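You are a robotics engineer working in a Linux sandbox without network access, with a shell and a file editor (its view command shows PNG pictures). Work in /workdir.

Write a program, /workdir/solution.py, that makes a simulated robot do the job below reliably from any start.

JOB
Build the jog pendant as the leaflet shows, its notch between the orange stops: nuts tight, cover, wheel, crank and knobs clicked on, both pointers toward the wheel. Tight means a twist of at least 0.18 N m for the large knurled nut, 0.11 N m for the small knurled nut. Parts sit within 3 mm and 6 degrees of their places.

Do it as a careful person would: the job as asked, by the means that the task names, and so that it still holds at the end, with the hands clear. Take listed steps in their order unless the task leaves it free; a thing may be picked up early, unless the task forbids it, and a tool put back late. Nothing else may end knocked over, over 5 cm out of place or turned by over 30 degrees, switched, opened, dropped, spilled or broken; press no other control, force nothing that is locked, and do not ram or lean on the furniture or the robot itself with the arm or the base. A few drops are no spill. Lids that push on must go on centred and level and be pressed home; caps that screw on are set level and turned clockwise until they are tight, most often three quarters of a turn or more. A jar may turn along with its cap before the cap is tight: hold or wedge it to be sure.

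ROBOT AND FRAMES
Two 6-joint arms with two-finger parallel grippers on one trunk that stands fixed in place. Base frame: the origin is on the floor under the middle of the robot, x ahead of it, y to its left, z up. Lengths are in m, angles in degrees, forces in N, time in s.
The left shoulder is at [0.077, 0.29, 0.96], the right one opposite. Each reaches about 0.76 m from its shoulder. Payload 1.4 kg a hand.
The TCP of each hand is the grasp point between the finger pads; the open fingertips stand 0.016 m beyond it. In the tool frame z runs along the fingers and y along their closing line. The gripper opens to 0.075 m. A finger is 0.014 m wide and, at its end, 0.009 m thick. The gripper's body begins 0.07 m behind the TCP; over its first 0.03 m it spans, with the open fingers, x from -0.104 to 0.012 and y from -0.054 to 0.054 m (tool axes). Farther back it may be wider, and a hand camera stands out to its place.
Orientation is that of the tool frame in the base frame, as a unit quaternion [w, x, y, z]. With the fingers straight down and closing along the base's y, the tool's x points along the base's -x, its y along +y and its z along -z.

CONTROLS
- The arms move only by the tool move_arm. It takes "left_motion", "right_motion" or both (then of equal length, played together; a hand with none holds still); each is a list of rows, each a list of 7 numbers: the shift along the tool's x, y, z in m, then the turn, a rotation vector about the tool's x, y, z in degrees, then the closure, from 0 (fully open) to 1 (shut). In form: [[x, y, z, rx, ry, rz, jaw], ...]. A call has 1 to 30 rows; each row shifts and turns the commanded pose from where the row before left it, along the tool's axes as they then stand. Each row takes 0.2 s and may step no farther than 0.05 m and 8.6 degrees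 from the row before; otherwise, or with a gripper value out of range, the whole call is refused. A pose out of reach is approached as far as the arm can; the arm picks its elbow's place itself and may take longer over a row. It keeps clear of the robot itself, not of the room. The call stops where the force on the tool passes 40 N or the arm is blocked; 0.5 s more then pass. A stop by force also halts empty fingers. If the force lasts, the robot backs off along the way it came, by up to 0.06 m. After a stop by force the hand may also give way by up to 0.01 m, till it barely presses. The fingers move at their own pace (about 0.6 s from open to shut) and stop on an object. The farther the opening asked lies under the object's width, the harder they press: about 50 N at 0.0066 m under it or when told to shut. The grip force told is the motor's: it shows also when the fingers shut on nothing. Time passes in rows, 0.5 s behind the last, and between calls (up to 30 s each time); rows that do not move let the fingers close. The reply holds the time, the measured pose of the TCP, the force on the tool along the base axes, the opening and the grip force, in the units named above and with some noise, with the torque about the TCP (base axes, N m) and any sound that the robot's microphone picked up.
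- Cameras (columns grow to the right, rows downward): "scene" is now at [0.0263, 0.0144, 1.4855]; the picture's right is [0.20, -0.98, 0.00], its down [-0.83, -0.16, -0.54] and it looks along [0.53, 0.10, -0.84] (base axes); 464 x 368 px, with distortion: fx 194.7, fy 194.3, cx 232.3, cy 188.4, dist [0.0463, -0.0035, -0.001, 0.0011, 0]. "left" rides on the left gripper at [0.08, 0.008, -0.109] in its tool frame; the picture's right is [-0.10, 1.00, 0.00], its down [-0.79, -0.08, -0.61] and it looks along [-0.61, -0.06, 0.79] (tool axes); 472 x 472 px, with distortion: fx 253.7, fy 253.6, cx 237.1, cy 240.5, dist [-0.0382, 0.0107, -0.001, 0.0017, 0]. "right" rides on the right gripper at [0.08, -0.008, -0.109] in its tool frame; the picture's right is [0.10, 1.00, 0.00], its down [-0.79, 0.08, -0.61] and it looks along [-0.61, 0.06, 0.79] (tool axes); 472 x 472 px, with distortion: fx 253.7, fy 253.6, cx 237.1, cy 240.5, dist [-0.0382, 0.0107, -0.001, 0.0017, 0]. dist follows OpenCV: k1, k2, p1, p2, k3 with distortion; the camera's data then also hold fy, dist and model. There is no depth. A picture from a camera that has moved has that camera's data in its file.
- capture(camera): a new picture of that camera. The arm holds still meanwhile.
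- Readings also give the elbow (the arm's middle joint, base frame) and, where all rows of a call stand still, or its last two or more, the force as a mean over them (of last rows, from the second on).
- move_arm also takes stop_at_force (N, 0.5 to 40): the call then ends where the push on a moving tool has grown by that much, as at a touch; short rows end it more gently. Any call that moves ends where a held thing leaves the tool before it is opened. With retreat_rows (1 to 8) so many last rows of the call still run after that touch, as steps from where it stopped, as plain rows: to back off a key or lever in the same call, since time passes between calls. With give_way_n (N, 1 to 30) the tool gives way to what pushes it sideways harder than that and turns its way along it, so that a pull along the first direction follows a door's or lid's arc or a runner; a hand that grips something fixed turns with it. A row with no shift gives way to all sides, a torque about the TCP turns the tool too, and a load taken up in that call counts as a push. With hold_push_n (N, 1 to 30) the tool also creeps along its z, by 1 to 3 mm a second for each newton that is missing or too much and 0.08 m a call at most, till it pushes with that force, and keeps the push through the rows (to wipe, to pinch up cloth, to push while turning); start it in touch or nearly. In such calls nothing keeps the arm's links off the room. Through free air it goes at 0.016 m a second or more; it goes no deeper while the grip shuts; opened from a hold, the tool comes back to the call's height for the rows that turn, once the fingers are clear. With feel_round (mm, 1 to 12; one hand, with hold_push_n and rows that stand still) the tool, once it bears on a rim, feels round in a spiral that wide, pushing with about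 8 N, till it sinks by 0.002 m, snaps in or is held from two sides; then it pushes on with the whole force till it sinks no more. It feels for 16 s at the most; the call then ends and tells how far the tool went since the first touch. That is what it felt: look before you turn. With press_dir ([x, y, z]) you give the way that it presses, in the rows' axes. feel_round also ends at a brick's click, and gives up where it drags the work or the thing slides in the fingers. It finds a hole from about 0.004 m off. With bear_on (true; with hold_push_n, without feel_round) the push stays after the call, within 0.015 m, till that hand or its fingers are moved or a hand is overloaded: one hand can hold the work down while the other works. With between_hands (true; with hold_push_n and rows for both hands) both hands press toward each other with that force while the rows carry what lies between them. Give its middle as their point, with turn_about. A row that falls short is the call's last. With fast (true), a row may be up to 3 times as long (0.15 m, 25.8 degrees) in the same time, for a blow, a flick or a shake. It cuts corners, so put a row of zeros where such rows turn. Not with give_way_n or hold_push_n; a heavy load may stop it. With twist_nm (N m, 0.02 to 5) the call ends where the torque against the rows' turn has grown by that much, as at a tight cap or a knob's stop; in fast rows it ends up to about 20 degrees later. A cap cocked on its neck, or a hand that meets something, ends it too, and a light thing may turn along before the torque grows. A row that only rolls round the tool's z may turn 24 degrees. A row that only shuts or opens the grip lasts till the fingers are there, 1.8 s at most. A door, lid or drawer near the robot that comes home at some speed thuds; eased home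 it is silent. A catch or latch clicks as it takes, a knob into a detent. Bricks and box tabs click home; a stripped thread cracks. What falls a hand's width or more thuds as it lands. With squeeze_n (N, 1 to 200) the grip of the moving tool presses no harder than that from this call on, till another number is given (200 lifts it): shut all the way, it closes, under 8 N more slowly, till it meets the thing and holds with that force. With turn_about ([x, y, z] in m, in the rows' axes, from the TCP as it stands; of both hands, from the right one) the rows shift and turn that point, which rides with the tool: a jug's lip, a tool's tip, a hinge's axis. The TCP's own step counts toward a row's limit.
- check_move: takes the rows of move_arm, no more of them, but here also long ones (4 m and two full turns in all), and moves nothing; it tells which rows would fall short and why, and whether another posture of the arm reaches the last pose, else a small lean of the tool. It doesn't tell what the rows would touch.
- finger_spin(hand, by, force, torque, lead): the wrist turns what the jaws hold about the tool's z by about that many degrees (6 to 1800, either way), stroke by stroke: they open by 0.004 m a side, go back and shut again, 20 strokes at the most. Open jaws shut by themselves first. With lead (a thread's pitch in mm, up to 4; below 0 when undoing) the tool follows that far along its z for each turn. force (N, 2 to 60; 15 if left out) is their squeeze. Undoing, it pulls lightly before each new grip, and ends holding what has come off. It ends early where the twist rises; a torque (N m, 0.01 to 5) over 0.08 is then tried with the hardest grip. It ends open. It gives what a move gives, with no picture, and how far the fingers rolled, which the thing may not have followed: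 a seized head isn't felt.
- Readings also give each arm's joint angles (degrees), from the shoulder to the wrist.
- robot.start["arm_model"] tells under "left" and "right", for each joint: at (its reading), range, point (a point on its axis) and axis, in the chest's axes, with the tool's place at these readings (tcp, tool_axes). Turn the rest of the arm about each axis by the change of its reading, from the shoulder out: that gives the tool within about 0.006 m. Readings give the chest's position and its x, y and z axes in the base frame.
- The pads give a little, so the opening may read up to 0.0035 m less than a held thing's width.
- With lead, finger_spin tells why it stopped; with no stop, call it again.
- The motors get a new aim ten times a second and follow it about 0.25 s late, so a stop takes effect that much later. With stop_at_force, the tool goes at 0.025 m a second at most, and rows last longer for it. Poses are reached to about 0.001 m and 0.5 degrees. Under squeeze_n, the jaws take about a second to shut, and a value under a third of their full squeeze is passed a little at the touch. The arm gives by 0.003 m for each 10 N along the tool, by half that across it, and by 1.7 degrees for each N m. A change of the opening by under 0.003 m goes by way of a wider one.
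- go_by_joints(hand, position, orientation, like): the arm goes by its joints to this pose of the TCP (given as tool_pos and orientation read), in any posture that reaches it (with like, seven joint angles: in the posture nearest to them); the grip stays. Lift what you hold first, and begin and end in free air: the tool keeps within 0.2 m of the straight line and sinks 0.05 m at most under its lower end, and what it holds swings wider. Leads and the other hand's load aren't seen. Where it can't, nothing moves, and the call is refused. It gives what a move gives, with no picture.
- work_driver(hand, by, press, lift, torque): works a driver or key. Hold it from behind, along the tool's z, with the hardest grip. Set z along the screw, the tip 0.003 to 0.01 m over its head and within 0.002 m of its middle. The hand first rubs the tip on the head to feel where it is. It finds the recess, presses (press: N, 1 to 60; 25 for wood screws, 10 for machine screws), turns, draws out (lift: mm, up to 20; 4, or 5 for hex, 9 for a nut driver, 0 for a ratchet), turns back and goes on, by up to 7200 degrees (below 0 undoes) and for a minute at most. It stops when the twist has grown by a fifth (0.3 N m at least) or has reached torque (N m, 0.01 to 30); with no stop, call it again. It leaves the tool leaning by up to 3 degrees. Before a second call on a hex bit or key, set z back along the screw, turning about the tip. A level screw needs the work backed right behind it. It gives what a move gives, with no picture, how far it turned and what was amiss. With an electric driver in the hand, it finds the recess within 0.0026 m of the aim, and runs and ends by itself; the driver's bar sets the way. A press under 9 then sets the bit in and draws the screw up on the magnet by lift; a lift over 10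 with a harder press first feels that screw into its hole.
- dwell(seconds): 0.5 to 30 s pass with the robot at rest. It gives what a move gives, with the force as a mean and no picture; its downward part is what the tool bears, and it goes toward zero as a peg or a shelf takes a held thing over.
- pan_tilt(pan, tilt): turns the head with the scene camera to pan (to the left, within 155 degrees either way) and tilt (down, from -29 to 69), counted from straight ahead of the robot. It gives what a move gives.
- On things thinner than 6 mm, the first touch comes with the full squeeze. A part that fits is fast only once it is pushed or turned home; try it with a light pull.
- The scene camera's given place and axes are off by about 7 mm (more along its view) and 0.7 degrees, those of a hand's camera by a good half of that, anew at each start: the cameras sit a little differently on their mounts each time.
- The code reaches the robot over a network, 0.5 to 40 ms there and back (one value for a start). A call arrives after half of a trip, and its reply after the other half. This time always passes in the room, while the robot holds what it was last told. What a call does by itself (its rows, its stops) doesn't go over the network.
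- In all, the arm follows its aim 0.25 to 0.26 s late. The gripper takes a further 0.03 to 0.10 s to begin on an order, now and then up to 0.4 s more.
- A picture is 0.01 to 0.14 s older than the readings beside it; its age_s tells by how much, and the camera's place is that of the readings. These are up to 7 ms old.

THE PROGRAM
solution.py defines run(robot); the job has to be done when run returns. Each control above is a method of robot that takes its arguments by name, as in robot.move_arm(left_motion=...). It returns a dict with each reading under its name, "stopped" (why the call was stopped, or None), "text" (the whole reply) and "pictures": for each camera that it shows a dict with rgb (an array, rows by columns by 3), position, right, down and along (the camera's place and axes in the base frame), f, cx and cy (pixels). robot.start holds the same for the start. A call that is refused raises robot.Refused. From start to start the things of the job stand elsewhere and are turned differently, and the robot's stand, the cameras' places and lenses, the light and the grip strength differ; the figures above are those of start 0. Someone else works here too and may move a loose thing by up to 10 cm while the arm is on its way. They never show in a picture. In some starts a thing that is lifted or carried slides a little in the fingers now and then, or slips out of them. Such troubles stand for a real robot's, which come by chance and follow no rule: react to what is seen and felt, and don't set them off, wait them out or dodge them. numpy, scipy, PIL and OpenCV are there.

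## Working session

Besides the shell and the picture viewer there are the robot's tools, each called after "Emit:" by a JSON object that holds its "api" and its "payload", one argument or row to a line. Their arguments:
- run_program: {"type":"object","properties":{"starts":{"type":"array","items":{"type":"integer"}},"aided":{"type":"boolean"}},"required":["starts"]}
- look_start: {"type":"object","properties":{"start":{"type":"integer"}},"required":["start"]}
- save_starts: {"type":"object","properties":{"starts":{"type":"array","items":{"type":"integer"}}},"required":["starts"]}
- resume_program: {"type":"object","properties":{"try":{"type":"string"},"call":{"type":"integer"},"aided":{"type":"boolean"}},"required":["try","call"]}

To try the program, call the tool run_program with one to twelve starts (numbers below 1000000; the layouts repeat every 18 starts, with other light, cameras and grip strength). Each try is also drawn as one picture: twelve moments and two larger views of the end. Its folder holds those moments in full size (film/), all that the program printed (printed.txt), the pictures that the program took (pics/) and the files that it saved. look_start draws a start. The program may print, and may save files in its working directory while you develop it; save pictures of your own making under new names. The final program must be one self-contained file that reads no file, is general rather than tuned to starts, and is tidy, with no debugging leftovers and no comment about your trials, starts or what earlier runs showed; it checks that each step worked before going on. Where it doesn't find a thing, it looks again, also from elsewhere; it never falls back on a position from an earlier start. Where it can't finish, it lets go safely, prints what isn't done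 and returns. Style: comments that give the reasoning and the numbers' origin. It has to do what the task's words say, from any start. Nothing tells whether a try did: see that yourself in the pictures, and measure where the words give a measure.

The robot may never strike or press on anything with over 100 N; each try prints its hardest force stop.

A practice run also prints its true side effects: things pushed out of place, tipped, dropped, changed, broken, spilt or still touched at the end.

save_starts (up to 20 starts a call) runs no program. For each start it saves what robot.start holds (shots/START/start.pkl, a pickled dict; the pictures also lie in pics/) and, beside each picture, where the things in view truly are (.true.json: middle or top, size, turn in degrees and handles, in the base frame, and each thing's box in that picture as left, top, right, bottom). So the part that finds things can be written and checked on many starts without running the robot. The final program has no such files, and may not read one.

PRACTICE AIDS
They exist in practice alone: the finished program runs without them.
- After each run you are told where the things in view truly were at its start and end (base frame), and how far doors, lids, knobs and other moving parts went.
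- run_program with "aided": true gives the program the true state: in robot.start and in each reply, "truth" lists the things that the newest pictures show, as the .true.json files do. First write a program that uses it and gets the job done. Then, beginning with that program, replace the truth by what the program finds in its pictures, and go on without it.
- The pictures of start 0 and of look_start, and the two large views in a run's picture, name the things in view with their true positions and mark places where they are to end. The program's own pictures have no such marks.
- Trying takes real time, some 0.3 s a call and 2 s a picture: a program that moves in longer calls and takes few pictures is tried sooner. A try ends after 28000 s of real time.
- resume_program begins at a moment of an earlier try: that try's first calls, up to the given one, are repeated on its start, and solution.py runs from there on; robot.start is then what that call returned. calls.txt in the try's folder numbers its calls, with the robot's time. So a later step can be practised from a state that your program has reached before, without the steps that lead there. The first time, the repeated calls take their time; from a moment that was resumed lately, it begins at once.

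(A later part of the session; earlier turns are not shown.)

```bash
cd /workdir; cat src/d_view.py src/df_find.py
```

```text
# ---------------------------------------------------------------------------
# Pictures, and fitting shapes to their edges.
# ---------------------------------------------------------------------------

# Ranges of log brightness, greenness and warmth against the mat's, which takes out light and colour cast.
COLOURS = {
    "mat": ((-0.7, 0.4), (-0.035, 0.05), (-0.08, 0.08)),
    "black": ((-9, -0.65), (-0.2, -0.05), (-0.2, 0.15)),
    "slate": ((-0.95, -0.25), (-0.16, -0.07), (-0.06, 0.03)),
    "grey": ((-0.7, 0.0), (-0.16, -0.07), (-0.06, 0.03)),
    "metal": ((-0.75, 9), (-0.18, -0.07), (-0.1, 0.16)),
    "mirror": ((-2.2, 9), (-0.18, -0.07), (-0.1, 0.18)),
    "pale": ((0.05, 9), (-0.18, -0.05), (-0.4, 0.2)),
    "green": ((-9, -0.2), (0.12, 9), (-0.6, 0.1)),
    "navy": ((-9, -0.35), (-0.2, 0.05), (-9, -0.35)),
    "blue": ((-0.45, 0.4), (-0.2, 0.1), (-9, -0.45)),
    "brass": ((-1.2, 9), (-0.06, 0.2), (0.25, 1.1)),
    "orange": ((-1.2, 0.4), (-0.35, 0.05), (0.9, 9)),
    "red": ((-9, 0.2), (-9, -0.22), (0.3, 9)),
}
COLOUR_SOFTNESS = (0.2, 0.03, 0.08)


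def distinctness(slope, level):
    """Relative contrast, saturating, so that faint edges on black count and glints do not dominate."""
    contrast = np.maximum(slope - 1.2, 0) / (level + 25)     # 1.2 grey levels a pixel is grain
    return contrast / (contrast + 0.08)


def sample(image, uv):
    return cv2.remap(image, np.float32(uv), None, cv2.INTER_LINEAR, borderMode=cv2.BORDER_REPLICATE)


class View:
    """A hand camera's picture, with the best known pose of the camera and of the gripper before it."""

    def __init__(self, picture, cam, gripper):
        self.f = vec(picture["f"], picture.get("fy", picture["f"]))
        self.centre = vec(picture["cx"], picture["cy"])
        self.dist = vec(*picture.get("dist", [0] * 5))
        self.image = cv2.GaussianBlur(picture["rgb"].astype(np.float32), (0, 0), 0.6)
        self.size = vec(*self.image.shape[1::-1])
        self.cam = cam
        self.gripper = gripper      # (shape, pose in the camera's frame), the two fingers first
        self.colours = {}
        self.anchored = False       # whether cam comes from the cradle in this very picture

    @property
    def slack(self):
        """Pixels by which it may disagree with another: the arm's readings are only good to a millimetre or two."""
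        return 0.3 if self.anchored else 2.0

    @property
    def eye(self):
        return self.cam[:3, 3]

    def pixels(self, points):
        p = (points - self.eye) @ self.cam[:3, :3]
        depth = np.maximum(p[..., 2], 1.0)
        x, y = p[..., 0] / depth, p[..., 1] / depth
        r2 = np.minimum(x * x + y * y, 4.0)
        k1, k2, p1, p2, k3 = self.dist
        gain = 1 + r2 * (k1 + r2 * (k2 + r2 * k3))
        return self.centre + self.f * np.stack([x * gain + 2 * p1 * x * y + p2 * (r2 + 2 * x * x),
                                                y * gain + 2 * p2 * x * y + p1 * (r2 + 2 * y * y)], -1)

    def rays(self, uv):
        flat = cv2.undistortPoints(np.float64((uv - self.centre) / self.f)[:, None], np.eye(3), self.dist)[:, 0]
        return np.c_[flat, np.ones(len(flat))] @ self.cam[:3, :3].T

    def clear(self):
        """1 where the gripper leaves the view free."""
        clear = np.ones(self.image.shape[:2], np.uint8)
        for shape, T in self.gripper:
            for corners in shape.hulls:
                outline = cv2.convexHull(self.pixels(apply(self.cam @ T, corners)).astype(np.int32))
                cv2.fillConvexPoly(clear, outline, 0)
        return cv2.erode(clear, np.ones((7, 7)))

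    def tone(self):
        """Each pixel's log brightness, greenness and warmth, less the mat's."""
        r, g, b = np.moveaxis(np.log(self.image + 4), -1, 0)
        tone = np.stack([np.log(self.image.mean(axis=-1) + 1), g - (r + b) / 2, r - b], -1)
        # The fingers are a known grey, which tells roughly how the mat must look; then the mat tells it itself.
        backs = [apply(self.cam @ T, [(5.8, side * (0.5 - z / 6), z) for z in range(-45, -10, 3)])
                 for side, (_, T) in zip((-1, 1), self.gripper)]
        mat = np.median(sample(tone, self.pixels(np.array(backs))).reshape(-1, 3), axis=0) + (1.1, 0.08, -0.04)
        pixels = tone[::3, ::3][self.clear[::3, ::3] > 0]
        for window in ((0.7, 0.045, 0.09), (0.5, 0.03, 0.04)):
            near = (np.abs(pixels - mat) < window).all(axis=1)
            if near.sum() > 300:
                mat = np.median(pixels[near], axis=0)
        return np.float16(tone - mat)

    def colour(self, name):
        """How well each pixel fits the named colour (0 to 255)."""
        if name not in self.colours:
            low, high = np.float32(COLOURS[name]).T
            if self.eye[2] < 185:       # this close, the hand shades what lies between the fingers
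                low[0] -= 0.8
            outside = np.maximum(np.maximum(low - self.tone, self.tone - high), 0) / np.float32(COLOUR_SOFTNESS)
            self.colours[name] = np.uint8(255 * np.clip(1 - outside, 0, 1).prod(axis=-1))
        return self.colours[name]

    def edge_maps(self):
        """For each of eight directions, how distinct an edge runs within about a pixel (0 to 255)."""
        gx, gy = (cv2.Sobel(self.image, cv2.CV_32F, *d) / 8 for d in ((1, 0), (0, 1)))
        xx, xy, yy = (gx * gx).sum(2), (gx * gy).sum(2), (gy * gy).sum(2)
        strength = distinctness(np.sqrt(xx + yy), self.image.mean(axis=2))
        maps = []
        for angle in np.arange(8) * np.pi / 8:
            c, s = float(np.cos(angle)), float(np.sin(angle))
            aligned = (c * c * xx + 2 * c * s * xy + s * s * yy) / (xx + yy + 1e-6)
            maps.append(cv2.blur(strength * np.square(np.square(aligned)), (3, 3)))
        return np.uint8(255 * np.array(maps))

    def sees(self, points, bodies=(), own=(), gripper=True):
        """Which points are in the picture and hidden by neither gripper, bodies nor their own shapes."""
        uv = self.pixels(points)
        seen = ((uv > 3) & (uv < self.size - 4)).all(axis=1)
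        if not seen.any():
            return seen
        # The gripper is grown a little, since an edge next to its outline is blurred into that.
        screens = [(s, T, -0.08) for s, T in own] + [(s, T, -0.25) for s, T in bodies]
        if gripper and not sample(self.clear, uv[None, seen]).all():
            screens += [(s, self.cam @ T, 0.8) for s, T in self.gripper]
        for shape, T, grow in screens:
            seen[seen] = ~shape.hides((points[seen] - T[:3, 3]) @ T[:3, :3], (self.eye - T[:3, 3]) @ T[:3, :3], grow)
        return seen

    def edges(self, own, bodies=(), gripper=True):
        """The visible edge points of the (shape, pose) pairs in own, their pixels and normals."""
        points, tangents = [], []
        for shape, T in own:
            p, t = shape.edges_from((self.eye - T[:3, 3]) @ T[:3, :3])
            points.append(apply(T, p))
            tangents.append(t @ T[:3, :3].T)
        points, tangents = np.vstack(points), np.vstack(tangents)
        side_on = np.abs((tangents * unit(points - self.eye)).sum(axis=1)) < 0.98
        keep = side_on & self.sees(points, bodies, own, gripper)
        points, tangents = points[keep], tangents[keep]
        uv = self.pixels(points)
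        along = unit(self.pixels(points + 0.1 * tangents) - uv + 1e-12)
        return points, uv, along[:, ::-1] * (-1, 1)

    def steps(self, uv, normals, reach):
        """Where the picture has a step along each normal, and how distinct it is (0 to 1)."""
        offsets = np.arange(-reach - 1, reach + 1.01, 0.5)
        across = uv[:, None] + offsets[None, :, None] * normals[:, None]
        left, middle, right = (sample(self.image, across + k * (normals[:, ::-1] * (1, -1))[:, None])
                               for k in (-1.2, 0, 1.2))
        profile = (left + middle + right) / 3
        slope = np.linalg.norm(profile[:, 2:] - profile[:, :-2], axis=2)
        a, b, c = slope[:, :-2], slope[:, 1:-1], slope[:, 2:]
        peak = (b >= a) & (b > c)
        at = offsets[2:-2] + 0.25 * peak * (a - c) / np.minimum(a - 2 * b + c, -1e-6)
        askew = np.linalg.norm(right - left, axis=2)[:, 2:-2] / 2.4 / (b + 1e-6)     # the step runs another way
        return at, peak * distinctness(b, profile[:, 2:-2].mean(axis=2)) / (1 + (askew / 0.5) ** 4)


def spread(*sd, axes=None):
    """The information matrix of a pose with these standard deviations along and about the axes."""
    R = np.kron(np.eye(2), np.eye(3) if axes is None else axes[:3, :3])
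    return R @ np.diag(1 / np.square(sd)) @ R.T


class Fit:
    """A fitted pose T, the share of its edges that were found, and the pictures' information on it."""

    def __init__(self, T, support=0.0, count=0, information=np.zeros((6, 6))):
        self.T, self.support, self.count, self.information = T, support, count, information
        self.quality = 0.0


def fit_edges(views, members, T, prior, bodies=(), reach=4.0, mean=None, gripper=True):
    """Move the rigid group of (shape, pose in the group) from T until its edges lie on the pictures'.

    Each edge point is drawn to the steps near it, within a range that shrinks from reach to a pixel.
    The prior (an information matrix) ties the pose to mean, which is T unless given. The pose is that
    in the first view; the others may shift by their slack.
    """
    mean, slips = T if mean is None else mean, np.zeros((len(views), 2))
    if len(members) == 1 and members[0][0].round:
        prior = prior + 1e4 * np.outer(*[np.r_[0, 0, 0, T[:3, 2]]] * 2)
    slacks = np.array([max(view.slack, views[0].slack) for view in views])
    for search in [reach / 2 ** k for k in range(4) if reach / 2 ** k > 3] + [3.0]:
        tracks = []
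        for k, view in enumerate(views):
            points, uv, normals = view.edges([(s, T @ M) for s, M in members], bodies, gripper)
            if len(points) >= 6:
                pull = np.column_stack([((view.pixels(points + 0.01 * e) - uv) * normals).sum(1) / 0.01
                                        for e in (X, Y, Z)])
                tracks.append((k, apply(inv(T), points), uv + slips[k], normals, pull,
                               *view.steps(uv + slips[k], normals, search)))
        if not tracks:
            return Fit(T)
        for sigma in np.geomspace(search / 2, max(0.7, search / 4), 5):
            H, g, found, slip_steps = np.zeros((6, 6)), np.zeros(6), [], []
            for k, local, uv, normals, pull, at, strength in tracks:
                points = apply(T, local)
                off = at - ((views[k].pixels(points) + slips[k] - uv) * normals).sum(1)[:, None]
                share = strength * np.exp(-0.5 * (off / sigma) ** 2)
                total = share.sum(1)
                found.append(total / (total + 0.25))
                # Neighbouring points err together, so each counts for 2 px rather than its own 0.4.
                J = np.c_[pull, np.radians(cross(points - T[:3, 3], pull)), normals]
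                A, b = (J.T * found[-1]) @ J, J.T @ (found[-1] * (share * off).sum(1) / (total + 1e-9))
                stiffness = 1 / slacks[k] ** 2 if k else 1e6
                give = np.linalg.inv(A[6:, 6:] + stiffness * np.eye(2))
                slip_steps.append((k, give @ (b[6:] - stiffness * slips[k]), give @ A[6:, :6]))
                H += A[:6, :6] - A[:6, 6:] @ slip_steps[-1][2]
                g += b[:6] - A[:6, 6:] @ slip_steps[-1][1]
            step = np.linalg.solve(H + prior, g - prior @ gap(T, mean))
            T = nudged(T, step)
            for k, own, coupled in slip_steps:
                slips[k] += own - coupled @ step
    found = np.concatenate(found)
    fit = Fit(T, found.sum() / (len(found) + 4), len(found), H)
    fit.slip = np.square(slips / np.maximum(slacks, 2)[:, None]).sum()
    return fit


# ---------------------------------------------------------------------------
# Finding things by colour and outline.
# ---------------------------------------------------------------------------

def slide(layers, which, uv, shifts):
    """The mean (0 to 1) of layers[which] at the pixels uv, for each of the pixel shifts."""
    at = np.round(uv[:, None] + shifts).astype(int)
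    return layers[which[:, None], at[..., 1].clip(0, layers.shape[1] - 1),
                  at[..., 0].clip(0, layers.shape[2] - 1)].mean(axis=0) / 255


def colour_scores(view, own, bodies=(), shifts=np.zeros((1, 2))):
    """How well the paints of the (shape, pose) pairs agree with the picture: each group has to."""
    groups = [(colour, apply(T, spots)) for shape, T in own for colour, spots in shape.paints]
    if not groups:
        return np.ones(len(shifts))
    spots, logs = np.vstack([spots for _, spots in groups]), []
    uv, seen = view.pixels(spots), view.sees(spots, bodies, own)
    group = np.repeat(np.arange(len(groups)), [len(spots) for _, spots in groups])
    for k in np.unique(group[seen]):
        mine = uv[seen & (group == k)]
        logs.append(np.log(0.1 + 0.9 * slide(view.colour(groups[k][0])[None], np.zeros(len(mine), int), mine, shifts)))
    return np.exp(np.mean(logs, axis=0)) if logs else np.full(len(shifts), 0.6)


def best_matches(views, members, poses, reach, bodies=(), gripper=True, axes=np.eye(3)):
    """The poses, each slid along the first two axes by up to reach mm to where it matches best; best first."""
    pixel = np.linalg.norm(poses[0][:3, 3] - views[0].eye) / views[0].f[0]
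    count = int(np.clip(reach / pixel / 1.3, 2, 20))
    moves = np.mgrid[-count:count + 1, -count:count + 1].reshape(2, -1).T * reach / count @ axes[:3, :2].T
    matches = []
    for T in poses:
        own, total = [(s, T @ M) for s, M in members], np.zeros(len(moves))
        for view in views:
            points, uv, normals = view.edges(own, bodies, gripper)
            if len(uv) >= 10:
                every, middle = len(uv) // 130 + 1, points.mean(axis=0)
                directions = np.round(np.arctan2(normals[:, 1], normals[:, 0]) / (np.pi / 8)).astype(int) % 8
                shifts = view.pixels(middle + moves) - view.pixels(middle)
                scores = slide(view.edge_maps, directions[::every], uv[::every], shifts)
                scores = scores * np.sqrt(colour_scores(view, own, bodies, shifts)) * len(uv) / (len(uv) + 4)
                if view is not views[0]:
                    scores = cv2.dilate(scores.reshape(2 * count + 1, -1), np.ones((3, 3))).ravel()
                total += scores
        matches.append((total.max(), shifted(T, moves[total.argmax()])))
    return [T for _, T in sorted(matches, key=lambda m: -m[0])]


def locate(views, shape, poses, prior, reach, bodies=(), tries=3, mean=None, search=4.0, riders=()):
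    """The best fit of a shape, and the riders fixed to it, near one of the poses; with its quality (0 to about 0.7)."""
    best, members = Fit(poses[0]), [(shape, pose()), *riders]
    for T in best_matches(views, members, poses, reach, bodies)[:tries]:
        fit = fit_edges(views, members, T, prior, bodies, search, mean)
        if fit.count:
            own = [(s, fit.T @ M) for s, M in members]
            colours = np.mean([colour_scores(view, own, bodies)[0] for view in views])
            fit.quality = fit.support * np.sqrt(colours) - 0.01 * fit.slip
        if fit.quality > best.quality:
            best = fit
    return best


def find_cradle(view):
    """The cradle's fit, found by its four orange stops, whose spread in the picture tells the distance."""
    orange, best = (view.colour("orange") * view.clear > 180).astype(np.uint8), Fit(pose())
    count, clusters = cv2.connectedComponents(cv2.dilate(orange, np.ones((35, 35))))
    for k in range(1, count):
        uv = np.argwhere((clusters == k) & (orange > 0))[:, ::-1]
        if len(uv) < 60:
            continue
        rays = view.rays(uv)
        rays /= np.maximum(-rays[:, 2:], 0.1)
        spreads, axes = np.linalg.eigh(np.cov(rays[:, :2].T))
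        yaw = np.degrees(np.arctan2(axes[1, 0], axes[0, 0]))
        # The stops' middle lies 71 mm from the cradle's and 20 mm up; they spread by 30 mm across.
        poses = [pose(view.eye + rays.mean(axis=0) * 30 * scale / np.sqrt(spreads[1]), yaw=yaw + flip + turn)
                 @ pose((71, 0, -20))
                 for flip in (0, 180) for turn in (-6, -3, 0, 3, 6) for scale in (0.9, 0.95, 1, 1.05, 1.1)]
        fit = locate([view], CRADLE.shape, poses, spread(20, 20, 20, 5, 5, 5), 12, tries=5, search=10)
        best = max(best, fit, key=lambda fit: fit.quality)
    return best


class Plan:
    """The colours of several views, laid out as seen from above on level planes."""

    CELL = 2.5

    def __init__(self, views, low, high):
        self.views, self.layers = views, {}
        self.grid = np.stack(np.meshgrid(*[np.arange(a, b, self.CELL) for a, b in zip(low, high)], indexing="ij"), -1)
        self.region = np.ones(self.grid.shape[:2], bool)      # where proposals are made

    def mat_region(self):
        """The cells of the mat, with the things on it filled in: a rectangle, less what hides its far side."""
        def disc(radius):
            return cv2.getStructuringElement(cv2.MORPH_ELLIPSE, (2 * int(radius / self.CELL) + 1,) * 2)
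        mat = cv2.morphologyEx(np.uint8(self.layer("mat", 0) > 0.6), cv2.MORPH_OPEN, disc(5))
        patches = cv2.connectedComponents(mat, connectivity=4)[1]
        mat = np.uint8(patches == 1 + np.bincount(patches.ravel(), minlength=2)[1:].argmax())
        mat = cv2.morphologyEx(np.pad(mat, 30), cv2.MORPH_CLOSE, disc(60))[30:-30, 30:-30] > 0
        rows, columns = mat.sum(axis=1), mat.sum(axis=0)
        mat &= (rows > 0.3 * rows.max())[:, None] & (columns > 0.3 * columns.max())
        return np.maximum.accumulate(mat[::-1])[::-1] & np.maximum.accumulate(mat.any(axis=1))[:, None]

    def layer(self, colour, z):
        z = 3 * round(z / 3)
        if (colour, z) not in self.layers:
            points = np.dstack([self.grid, np.full(self.grid.shape[:2], z)])
            totals, weights = {name: 2e-4 for name in (["mat"] if colour == "mat" else COLOURS)}, 1e-3
            for view in self.views:
                uv, ray = np.float32(view.pixels(points)), points - view.eye
                weight = cv2.remap(view.clear, uv, None, cv2.INTER_NEAREST) * (ray @ view.cam[:3, 2] > 20)
                # Near views from straight above count most: less is hidden in them.
                weight = np.float32(weight * (ray[..., 2] / np.square(ray).sum(axis=2) * 300) ** 4)
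                weights = weights + weight
                for name in totals:
                    totals[name] = totals[name] + weight / 255 * cv2.remap(view.colour(name), uv, None, cv2.INTER_LINEAR)
            self.layers.update({(name, z): total / weights for name, total in totals.items()})
        return self.layers[colour, z]

    def mean_over(self, colour, spots):
        """For each cell, the mean match of the colour at the spots, counted from that cell."""
        total = np.zeros(self.grid.shape[:2], np.float32)
        for x, y, z in spots:
            move = np.float32([[1, 0, -round(y / self.CELL)], [0, 1, -round(x / self.CELL)]])
            total += cv2.warpAffine(self.layer(colour, z), move, total.shape[::-1], flags=cv2.INTER_NEAREST)
        return total / len(spots)

    def proposals(self, kind, count):
        """Up to count poses where the colours suggest such a thing in one of its stances."""
        best, which, poses = np.zeros(self.grid.shape[:2]), np.zeros(self.grid.shape[:2], int), []
        for stance in kind.stances:
            turn = kind.turn if tilt_of(stance) < 1 else 360 if tilt_of(stance) < 179 else kind.turn
            for yaw in np.arange(0, max(turn, 1), 7.5 if kind.radius > 50 else 22.5):
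                T = pose(yaw=yaw) @ stance
                groups = [self.mean_over(colour, apply(T, spots)) for colour, spots in kind.shape.paints]
                colour, spots = kind.shape.paints[0]
                halo = halo_of(apply(T, kind.shape.corners), apply(T, spots)[:, 2].mean())
                score = np.prod(np.array(groups) + 0.05, axis=0) ** (1 / len(groups))
                score *= 1 - 0.8 * self.mean_over(colour, halo)
                which[score > best] = len(poses)
                best = np.maximum(best, score)
                poses.append(T)
        found, best = [], best * self.region
        top = best.max()
        while len(found) < count and best.max() > max(0.25, 0.5 * top):
            cell = np.unravel_index(best.argmax(), best.shape)
            found.append(shifted(poses[which[cell]], np.r_[self.grid[cell], 0]))
            best[np.linalg.norm(self.grid - self.grid[cell], axis=2) < min(kind.radius, 25) + 3] = 0
        return found


def halo_of(corners, z, count=20):
    """Points at height z that run 5 mm outside the outline of the corners as seen from above."""
    outline = corners[ConvexHull(corners[:, :2]).vertices, :2]
    outline = np.vstack([outline, outline[:1]])
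    run = np.r_[0, np.cumsum(np.linalg.norm(np.diff(outline, axis=0), axis=1))]
    at = (np.arange(count) + 0.5) / count * run[-1]
    here, ahead = (np.column_stack([np.interp(at + d, run, c) for c in outline.T]) for d in (0, 0.1))
    return np.c_[here + 5 * unit(ahead - here)[:, ::-1] * (1, -1), np.full(count, z)]


class Thing:
    """A thing on the bench: its pose, and how well the pictures showed it."""

    def __init__(self, kind, T, quality=0.0):
        self.kind, self.T, self.quality = kind, T, quality
        self.fixed = False      # part of the assembly

    @property
    def body(self):
        return self.kind.shape, self.T

    @property
    def middle(self):
        return apply(self.T, self.kind.middle)

    @property
    def corners(self):
        return apply(self.T, self.kind.shape.corners)

    def clashes(self, other):
        """Whether the two would have to be inside each other."""
        for a, b in ((self, other), (other, self)):
            points = np.vstack([a.middle] + [apply(a.T, spots) for _, spots in a.kind.shape.paints])
            planes = b.kind.envelope
            depth = -(apply(inv(b.T), points) @ planes[:, :3].T + planes[:, 3]).max(axis=1)
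            if depth[0] > 0.5 or (depth > -1).mean() > 0.4:
                return True
        return False


FLAT = spread(5, 5, 1.2, 0.4, 0.4, 6)       # a thing that stands on the mat
PROPPED = spread(5, 5, 5, 8, 8, 6)          # a thing that lies on another


def on_mat(kind, T):
    return shifted(T, -Z * apply(T, kind.shape.corners)[:, 2].min())


def turned(kind, T, axis_angle):
    """T turned about the thing's middle."""
    middle = apply(T, kind.middle)
    return pose(middle, rot(axis_angle)) @ shifted(T, -middle)


def examine(views, kind, guess, bodies=(), reach=12.0):
    """The Thing of this kind that the views show near the guess: on the mat, or else propped up."""
    if kind.turn == 0 and tilt_of(guess) < 45:
        yaws = [0]
    elif kind.radius > 50:
        yaws = [flip + d for flip in range(0, kind.turn, 180) for d in (-4, 0, 4)]
    else:
        yaws = np.arange(0, kind.turn or 360, 15)
    fit = locate(views, kind.shape, [on_mat(kind, turned(kind, guess, Z * yaw)) for yaw in yaws], FLAT, reach, bodies)
    if tilt_of(guess) > 3 or guess[2, 3] > 3.5:
        kept = locate(views, kind.shape, [guess], PROPPED, reach, bodies)
        if kept.quality > fit.quality + 0.015:
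            fit = kept
    if kind.may_lean and fit.quality > 0.15:
        base = fit.T if fit.quality > 0.3 else guess
        poses = [shifted(on_mat(kind, base), Z * z) for z in (8, 14)]
        poses += [on_mat(kind, turned(kind, base, rot(Z * way) @ X * tilt))
                  for tilt in (10, 20, 30) for way in range(0, 360, 45 if tilt < 15 else 30)]
        propped = locate(views, kind.shape, poses, PROPPED, reach, bodies, tries=5)
        if propped.quality > fit.quality + 0.015 and apply(propped.T, kind.shape.corners)[:, 2].min() > -5:
            fit = propped
    return Thing(kind, fit.T, fit.quality)


def mat_round(views, thing, bodies):
    """The share of the thing's outline beside which the mat shows."""
    halo, shows = halo_of(thing.corners, 0), []
    for view in views:
        seen = view.sees(halo, bodies, [thing.body])
        shows += list(sample(view.colour("mat"), view.pixels(halo)[None])[0, seen] / 255)
    return (np.sum(shows) + 1) / (len(shows) + 2)


def best_views(views, kind, T, bodies, count, least=0.45):
    """The views that show most of the thing, and at least that share of it; the nearest first."""
    spots = apply(T, np.vstack([spots for _, spots in kind.shape.paints] + [kind.shape.points[::7]]))
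    shares, distances = np.array([(v.sees(spots, bodies).mean(), np.linalg.norm(v.eye - T[:3, 3])) for v in views]).T
    worth = shares ** 3 / distances * (shares >= least) * (distances < 400)
    return [views[k] for k in np.argsort(worth)[::-1][:count] if worth[k] > max(worth) / 3]


def identify(plan, wanted, known):
    """The things of the wanted kinds (a kind is listed once for each) that the plan's views show."""
    found, wanted, candidates = [], list(wanted), []

    def judge(kind, T):
        bodies = [thing.body for thing in known + found]
        views = best_views(plan.views, kind, T, bodies, 2)
        thing = examine(views, kind, T, bodies) if views else Thing(kind, T)
        # A real thing has some mat round it, unlike its drawing on the leaflet or a patch of a larger thing.
        thing.quality *= min(1.0, 0.6 + mat_round(views, thing, bodies))
        return thing

    for kind in dict.fromkeys(wanted):
        for T in plan.proposals(kind, wanted.count(kind) + 3):
            if not any(map(Thing(kind, T).clashes, known)):
                candidates.append(judge(kind, T))
    while candidates:
        thing = max(candidates, key=lambda thing: thing.quality)
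        candidates.remove(thing)
        if thing.quality > 0.36 and thing.kind in wanted and not any(map(thing.clashes, known + found)):
            wanted.remove(thing.kind)
            found.append(thing)
    return found
```

```bash
cd /workdir; cat src/e_arm.py
```

```text
# ---------------------------------------------------------------------------
# The arms.
# ---------------------------------------------------------------------------

DOWN = np.diag([-1.0, 1.0, -1.0])     # fingers straight down, closing along the base's y
FULL_OPENING = 75.0
TIP = 17.3      # the fingertips touch 1.3 mm beyond the 16 mm of their outline


class Trouble(Exception):
    """A step cannot be done the way it was tried."""


class Bump(Trouble):
    """The arm met something in what was taken for free air."""


def hand_pose(p, yaw=0.0, lean=0.0):
    """A tool pose with the fingers down, turned by yaw, their tips leaning away from the camera."""
    return pose(p, rot(Z * yaw) @ rot(-Y * lean) @ DOWN)


def finger_shape(side):
    """One finger (inner face at y = 0) in the tool's frame, with the edges of its outline."""
    def mirrored(*points):
        return [(x, side * y, z) for x, y, z in points]
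    s = Shape()
    inner = mirrored((5.4, 0.1, 16), (-5.4, 0.1, 16), (-16.95, 0, 3), (-42.3, 1.7, -25))
    outer = mirrored((5.4, 0.1, 16), (5.4, 2.85, 16), (5.7, 7.55, -11.3), (5.85, 21.5, -45))
    for chain in (inner, outer):
        for a, b in zip(chain, chain[1:]):
            s.line(a, b)
    s.solid(inner[:3] + outer[1:3] + mirrored((-5.4, 2.85, 16), (5.7, 0, -11.3), (-30, 0.5, -11.3), (-30, 7.5, -11.3)))
    s.solid(mirrored(*[(x, y, z) for z, back, thick in ((-11.3, -30, 7.55), (-70, -83, 32))
                       for x in (5.9, back) for y in (0.5, thick)]))
    return s


FINGERS = {side: finger_shape(side) for side in (-1, 1)}
PALM = Shape()
PALM.box(-104, 13, -75, 75, -140, -58, edges=False)


def fingers_at(opening):
    return [(FINGERS[side], pose(Y * side * opening / 2)) for side in FINGERS]


@functools.lru_cache(maxsize=None)
def hand_points(opening):
    """Points on the fingers, close together near the tips, and under the gripper's body and camera."""
    points = []
    # To the touch a finger is bulkier than it looks: a stack of blocks, each given by its end, back and thickness.
    for end, back, thick in ((TIP, -7, 9), (5, -34, 11), (-11, -62, 20), (-40, -90, 30)):
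        xs, ys = (np.linspace(a, b, int((b - a) / (5.5 - end / 7) + 1.5)) for a, b in ((back, 7), (0, thick)))
        for (x, y), side in itertools.product(itertools.product(xs, ys), (-1, 1)):
            rim = x in xs[[0, -1]] and y in ys[[0, -1]]
            points += [(x, side * (opening / 2 + y), end - up) for up in ((0, 4, 8) if rim else (0,))]
    points += itertools.product(np.linspace(-104, 12, 9), np.linspace(-54, 54, 7), [-70])
    points += itertools.product((-104, -60), (-65, 0, 65), (-100, -130))
    points += itertools.product((35, 60), (-35, 0, 35), [-105])
    points += itertools.product((80, 100), (-35, 0, 35), (-100, -135))
    return np.array(points, float)


WRIST = vec(-45, 0, -166)     # where the last two joints' axes meet, by the arm's model
BULK = np.vstack([hand_points(FULL_OPENING)[::3], hand_points(FULL_OPENING)[-30:],
                  [WRIST + (x, y, z) for x, y in ((60, 0), (-60, 0), (0, 60), (0, -60)) for z in (0, -75)]])


class Link:
    """The robot, with its newest readings."""

    def __init__(self, robot):
        self.robot, self.state = robot, dict(robot.start)
        self.clicks = 0     # how many parts are clicked on, by the sounds so far

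    def call(self, name, **arguments):
        try:
            reply = getattr(self.robot, name)(**arguments)
        except self.robot.Refused as refusal:
            raise Trouble(f"{name} was refused: {refusal}") from None
        self.state.update(reply)
        heard = str(reply.get("heard"))
        self.clicks += heard.count("snap") - heard.count("pop")
        return reply


def told_camera(picture):
    return pose(1000 * vec(*picture["position"]),
                Rotation.from_matrix(np.array([picture[k] for k in ("right", "down", "along")]).T).as_matrix())


class Arm:
    """One arm, commanded in true poses of the cradle's frame.

    The readings are off by several degrees, which is modelled as an offset for each joint and a shift
    of the arm's foot. Both are fitted to pictures that show the cradle.
    """

    JOINTS = [0, 1, 3, 4, 5, 6]       # the third of the seven readings is a dummy
    # The first joint and the foot also take up the error in the first guess of the cradle's pose.
    ERROR_SPREAD = vec(5, 1, 1, 4, 4, 5, 40, 40, 30)
    PLAY = vec(0.15, 0.1, 0.12, 0.3, 0.3, 0.3, 0.5, 0.5, 0.5)     # what no such model explains

    def __init__(self, link, side):
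        self.link, self.side = link, side
        model, chest = link.state["arm_model"][side], 1000 * vec(*link.state["chest position"])
        self.zero, self.range = (np.array(model[k], float)[self.JOINTS] for k in ("at", "range"))
        self.pivots = 1000 * np.array(model["point"])[self.JOINTS] + chest
        self.axes = unit(np.array(model["axis"], float)[self.JOINTS])
        self.home = pose(1000 * vec(*model["tcp"]) + chest,
                         Rotation.from_matrix(np.array(model["tool_axes"]).T).as_matrix())
        self.mount = inv(self.home) @ told_camera(link.state["pictures"][side])
        self.base = pose()            # the robot's frame in the cradle's
        self.drift = pose()           # what the newest picture adds to the model, good near where it was taken
        self.errors, self.doubt, self.sightings = np.zeros(9), np.diag(self.ERROR_SPREAD ** 2), []
        self.command = self.joints()  # the joint angles of the pose last asked for, from which rows count
        self.span = FULL_OPENING      # the opening last asked for
        self.held, self.hold = None, None     # the thing in the fingers, and its pose in the tool's frame

    def read(self, name):
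        return self.link.state[f"{self.side}_{name}"]

    def joints(self):
        return np.array(self.read("joint angles"), float)[self.JOINTS]

    def opening(self):
        return 1000 * self.read("opening")

    @property
    def shoulder(self):
        return apply(self.base, self.pivots[0] + self.errors[6:])

    def bearing(self, point):
        """The yaw of the line from the shoulder to the point."""
        return np.degrees(np.arctan2(*(point - self.shoulder)[1::-1]))

    def chain(self, q):
        """The tool's pose at these joint angles, with the joints' axes and pivots, in the robot's frame."""
        T, axes, pivots = np.eye(4), [], []
        for axis, pivot, angle in zip(self.axes, self.pivots, q - self.zero):
            axes.append(T[:3, :3] @ axis)
            pivots.append(T[:3, :3] @ pivot + T[:3, 3])
            R = rot(axis * angle)
            T = T @ pose(pivot - R @ pivot, R)
        return T @ self.home, np.array(axes), np.array(pivots)

    def model(self, q):
        """The modelled tool pose, and how each error would move what rides with it at the cradle's origin."""
        T, axes, pivots = self.chain(q + self.errors[:6])
        foot = self.base @ pose(self.errors[6:])
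        axes, pivots = axes @ foot[:3, :3].T, apply(foot, pivots)
        return foot @ T, np.block([[np.radians(cross(pivots, axes)).T, foot[:3, :3]], [axes.T, np.zeros((3, 3))]])

    def tool(self):
        return self.drift @ self.model(self.joints())[0]

    def solve(self, T, margin=3.0, leeway=0.0):
        """The joint readings that put the tool truly at T (but for leeway in its roll), or None if out of reach."""
        low, high = self.range[:, 0] + margin, self.range[:, 1] - margin
        # A nearly straight elbow sags and answers badly; one bent by 150 degrees brings the hand against the body.
        low[2], high[2] = low[2] + 17 + margin, 143 - margin
        goal, weights = inv(self.drift @ self.base @ pose(self.errors[6:])) @ T, vec(1, 1, 1, 5, 5, 5)
        out = goal[:3, 3] - 150 * goal[:3, 2] - self.pivots[0]
        q, last = vec(self.axes[0, 2] * np.degrees(np.arctan2(out[1], out[0])), 45, 70, 50, 90, 0), np.inf
        for k in range(30):
            now, axes, pivots = self.chain(q + self.errors[:6])
            miss = gap(goal, now) * weights
            size = np.linalg.norm(miss)
            if size < 0.02:
                roll = wrap(q[5])
                q[5] = np.clip(roll, low[5], high[5])
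                return q if abs(roll - q[5]) <= leeway else None
            if k > 8 and size > 0.9 * last:
                break
            J = np.vstack([np.radians(cross(axes, now[:3, 3] - pivots)).T, axes.T]) * weights[:, None]
            step, last = np.linalg.solve(J.T @ J + 0.01 * np.eye(6), J.T @ miss), size
            q = q + step * min(1.0, 45 / np.abs(step).max())
            q[:5] = np.clip(q[:5], low[:5], high[:5])
        return None

    def uncertainty(self):
        """The covariance of the pose in which the cradle will appear to the camera."""
        J = self.model(self.joints())[1]
        return J @ (self.doubt + np.diag((2 * self.PLAY) ** 2)) @ J.T

    def learn(self, cradle, information):
        """Refit the errors with one more sighting: the cradle's pose in the tool's frame."""
        self.sightings.append((self.joints(), cradle, np.linalg.inv(information / 4 + spread(*[50] * 6))))
        for _ in range(3):
            H = np.diag(1 / self.ERROR_SPREAD ** 2)
            g = -H @ self.errors
            for q, seen, covariance in self.sightings:
                T, J = self.model(q)
                miss, W = gap(pose(), T @ seen), np.linalg.inv(covariance + J * self.PLAY ** 2 @ J.T)
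                if len(self.sightings) > 4:
                    W /= 1 + miss @ W @ miss / 30
                H, g = H + J.T @ W @ J, g + J.T @ W @ miss
            self.errors = self.errors + np.linalg.solve(H, g)
        self.doubt = np.linalg.inv(H)

    def view(self):
        picture = self.link.call("capture", camera=self.side)["pictures"][self.side]
        parts = fingers_at(self.opening()) + [(PALM, pose())]
        return View(picture, self.tool() @ self.mount, [(shape, inv(self.mount) @ T) for shape, T in parts])

    def measure_mount(self):
        """Correct the camera's place on the gripper, which is told to only 4 mm, by the fingers' outlines."""
        information = spread(6, 6, 6, 0.25, 0.25, 0.25)
        for span in (FULL_OPENING, 45, 20):
            self.jaws(span)
            view, tool, fingers = self.view(), self.tool(), fingers_at(span)
            nearer = unit(view.eye - tool[:3, 3])
            starts = best_matches([view], fingers, [shifted(tool, nearer * d) for d in range(-18, 19, 3)], 14,
                                  gripper=False, axes=view.cam)
            fit = max((fit_edges([view], fingers, T, information, reach=6, mean=tool, gripper=False) for T in starts[:4]),
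                      key=lambda fit: fit.support)
            if fit.support > 0.5:
                self.mount, information = inv(fit.T) @ view.cam, information + fit.information / 4
            dbg("mount", self.side, self.mount[:3, 3], fit.support, quiet=True)
        self.jaws(FULL_OPENING)

    def row(self, step=None):
        step = pose() if step is None else step
        return [float(v) for v in (*step[:3, 3] / 1000, *rotvec(step[:3, :3]), 1 - self.span / FULL_OPENING)]

    def send(self, rows, **options):
        """Play the rows; returns why the arm stopped early, or None."""
        for k in range(0, len(rows), 30):
            reply = self.link.call("move_arm", **{f"{self.side}_motion": rows[k:k + 30]}, **options)
            if reply["stopped"]:
                self.command = self.joints()
                return reply["stopped"]
            if "out of reach" in reply["text"]:
                self.settle()
                return "out of reach"
            if "leant on" in reply["text"] and not options:
                return "it leant on something"
        return None

    def settle(self):
        """Command the pose that is read, so that it is known again what the rows count from."""
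        with contextlib.suppress(Trouble):      # if that is refused, the last command stands
            joints = self.joints()
            self.link.call("go_by_joints", hand=self.side, position=list(self.read("tool_pos")),
                           orientation=list(self.read("orientation")), like=list(self.read("joint angles")))
            self.command = joints

    def rows_between(self, start, target, pace):
        """Rows from one set of joint angles to another: straight, turning the way the joints allow, easing in and out."""
        turns = [self.chain(start + t * (target - start))[0] for t in np.linspace(0, 1, 7)]
        a, b = turns[0][:3, 3], turns[-1][:3, 3]
        turn = 6 * max(np.linalg.norm(gap(u, v)[3:]) for u, v in zip(turns, turns[1:]))
        count = int(max(np.linalg.norm(b - a) / pace, turn / min(8.0, pace / 2.5)) - 0.2) + 1
        speeds = np.ones(count) if pace < 4 else np.r_[0.3, 0.7, np.ones(count - 1), 0.6, 0.3, 0.1]
        path = []
        for t in np.r_[0, np.cumsum(speeds) / speeds.sum()]:
            T, p = self.chain(start + t * (target - start))[0], a + t * (b - a)
            # The fingers stand 45 mm off the wrist's axis, so a turn on the spot can take the wrist out of reach.
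            straight, by_joints = ((point - self.pivots[0]) * (1, 1, 0) for point in (p, T[:3, 3]))
            excess = max(0.0, np.linalg.norm(straight) - np.linalg.norm(by_joints)) * (turn > 10)
            path.append(pose(p - excess * unit(straight), T[:3, :3]))
        return [self.row(inv(u) @ v) for u, v in zip(path, path[1:])]

    def within_reach(self, goal, most=120):
        """The pose, drawn toward the middle of the arm's reach as far as needed, with its joint angles."""
        inward = (self.shoulder - goal[:3, 3]) * (1, 1, 0)
        inward = unit(inward) * np.sign(np.linalg.norm(inward) - 350)
        for pull in np.arange(0, np.sqrt(most), 0.7) ** 2:
            q = self.solve(shifted(goal, inward * pull), margin=0.5, leeway=8)
            if q is not None:
                return shifted(goal, inward * pull), q
        raise Trouble(f"the {self.side} arm cannot reach {np.round(goal[:3, 3])}")

    def aimed(self):
        """Where the tool would come to rest in free air under the present command."""
        return self.drift @ self.model(self.command)[0]

    def follow(self, poses, pace, **options):
        """Play rows through the true poses."""
        rows = []
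        for goal in poses:
            target = self.within_reach(goal, 12)[1]
            rows += self.rows_between(self.command, target, pace)
            self.command = target
        stopped = self.send(rows, **options)
        if stopped:
            raise (Trouble if "left the tool" in stopped else Bump)(f"the {self.side} arm was stopped: {stopped}")

    def trace(self, poses, **options):
        """Rows through the true poses without easing; returns why the arm stopped early, or None."""
        rows = []
        for goal in poses:
            target = self.within_reach(goal, 12)[1]
            a, b = self.chain(self.command)[0], self.chain(target)[0]
            step = gap(b, a)
            count = int(np.linalg.norm(step[3:]) / (25 if options.get("fast") else 8.55)) + 1
            path = [nudged(a, step * k / count) for k in range(count + 1)]
            rows += [self.row(inv(u) @ v) for u, v in zip(path, path[1:])]
            self.command = target
        return self.send(rows, **options)

    def move(self, goal, pace=35.0):
        """Move through free air. Friction leaves the arm a millimetre or two off; more than that is mended."""
        for _ in range(3):
            self.follow([goal], pace)
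            off = np.linalg.norm(gap(self.tool(), self.aimed())[:3])
            self.command = self.command + (0.3 if off < 6 else 1.0) * (self.joints() - self.command)
            if off < 6:
                return

    def creep(self, *steps, about=None, pace=2.5):
        """Shift (and turn) the command slowly, step by step: only then does the arm keep to within a millimetre of it."""
        poses, about = [self.aimed()], pose() if about is None else about
        for step in steps:
            poses.append(nudged(poses[-1] @ about, np.r_[step, np.zeros(6 - len(step))]) @ inv(about))
        self.follow(poses[1:], pace)

    def push(self):
        """The force with which the hand bears down, good to 1.5 N."""
        return self.read("contact_force")[2]

    def twist(self):
        """The torque with which the wrist turns clockwise; friction alone accounts for up to 0.1 N m."""
        return self.read("wrist_torque")[2]

    def grips(self):
        return self.span == 0 and self.opening() > 2

    def jaws(self, span, **options):
        self.span = float(np.clip(span, 0, FULL_OPENING))
        return self.send([self.row()], **options)
```

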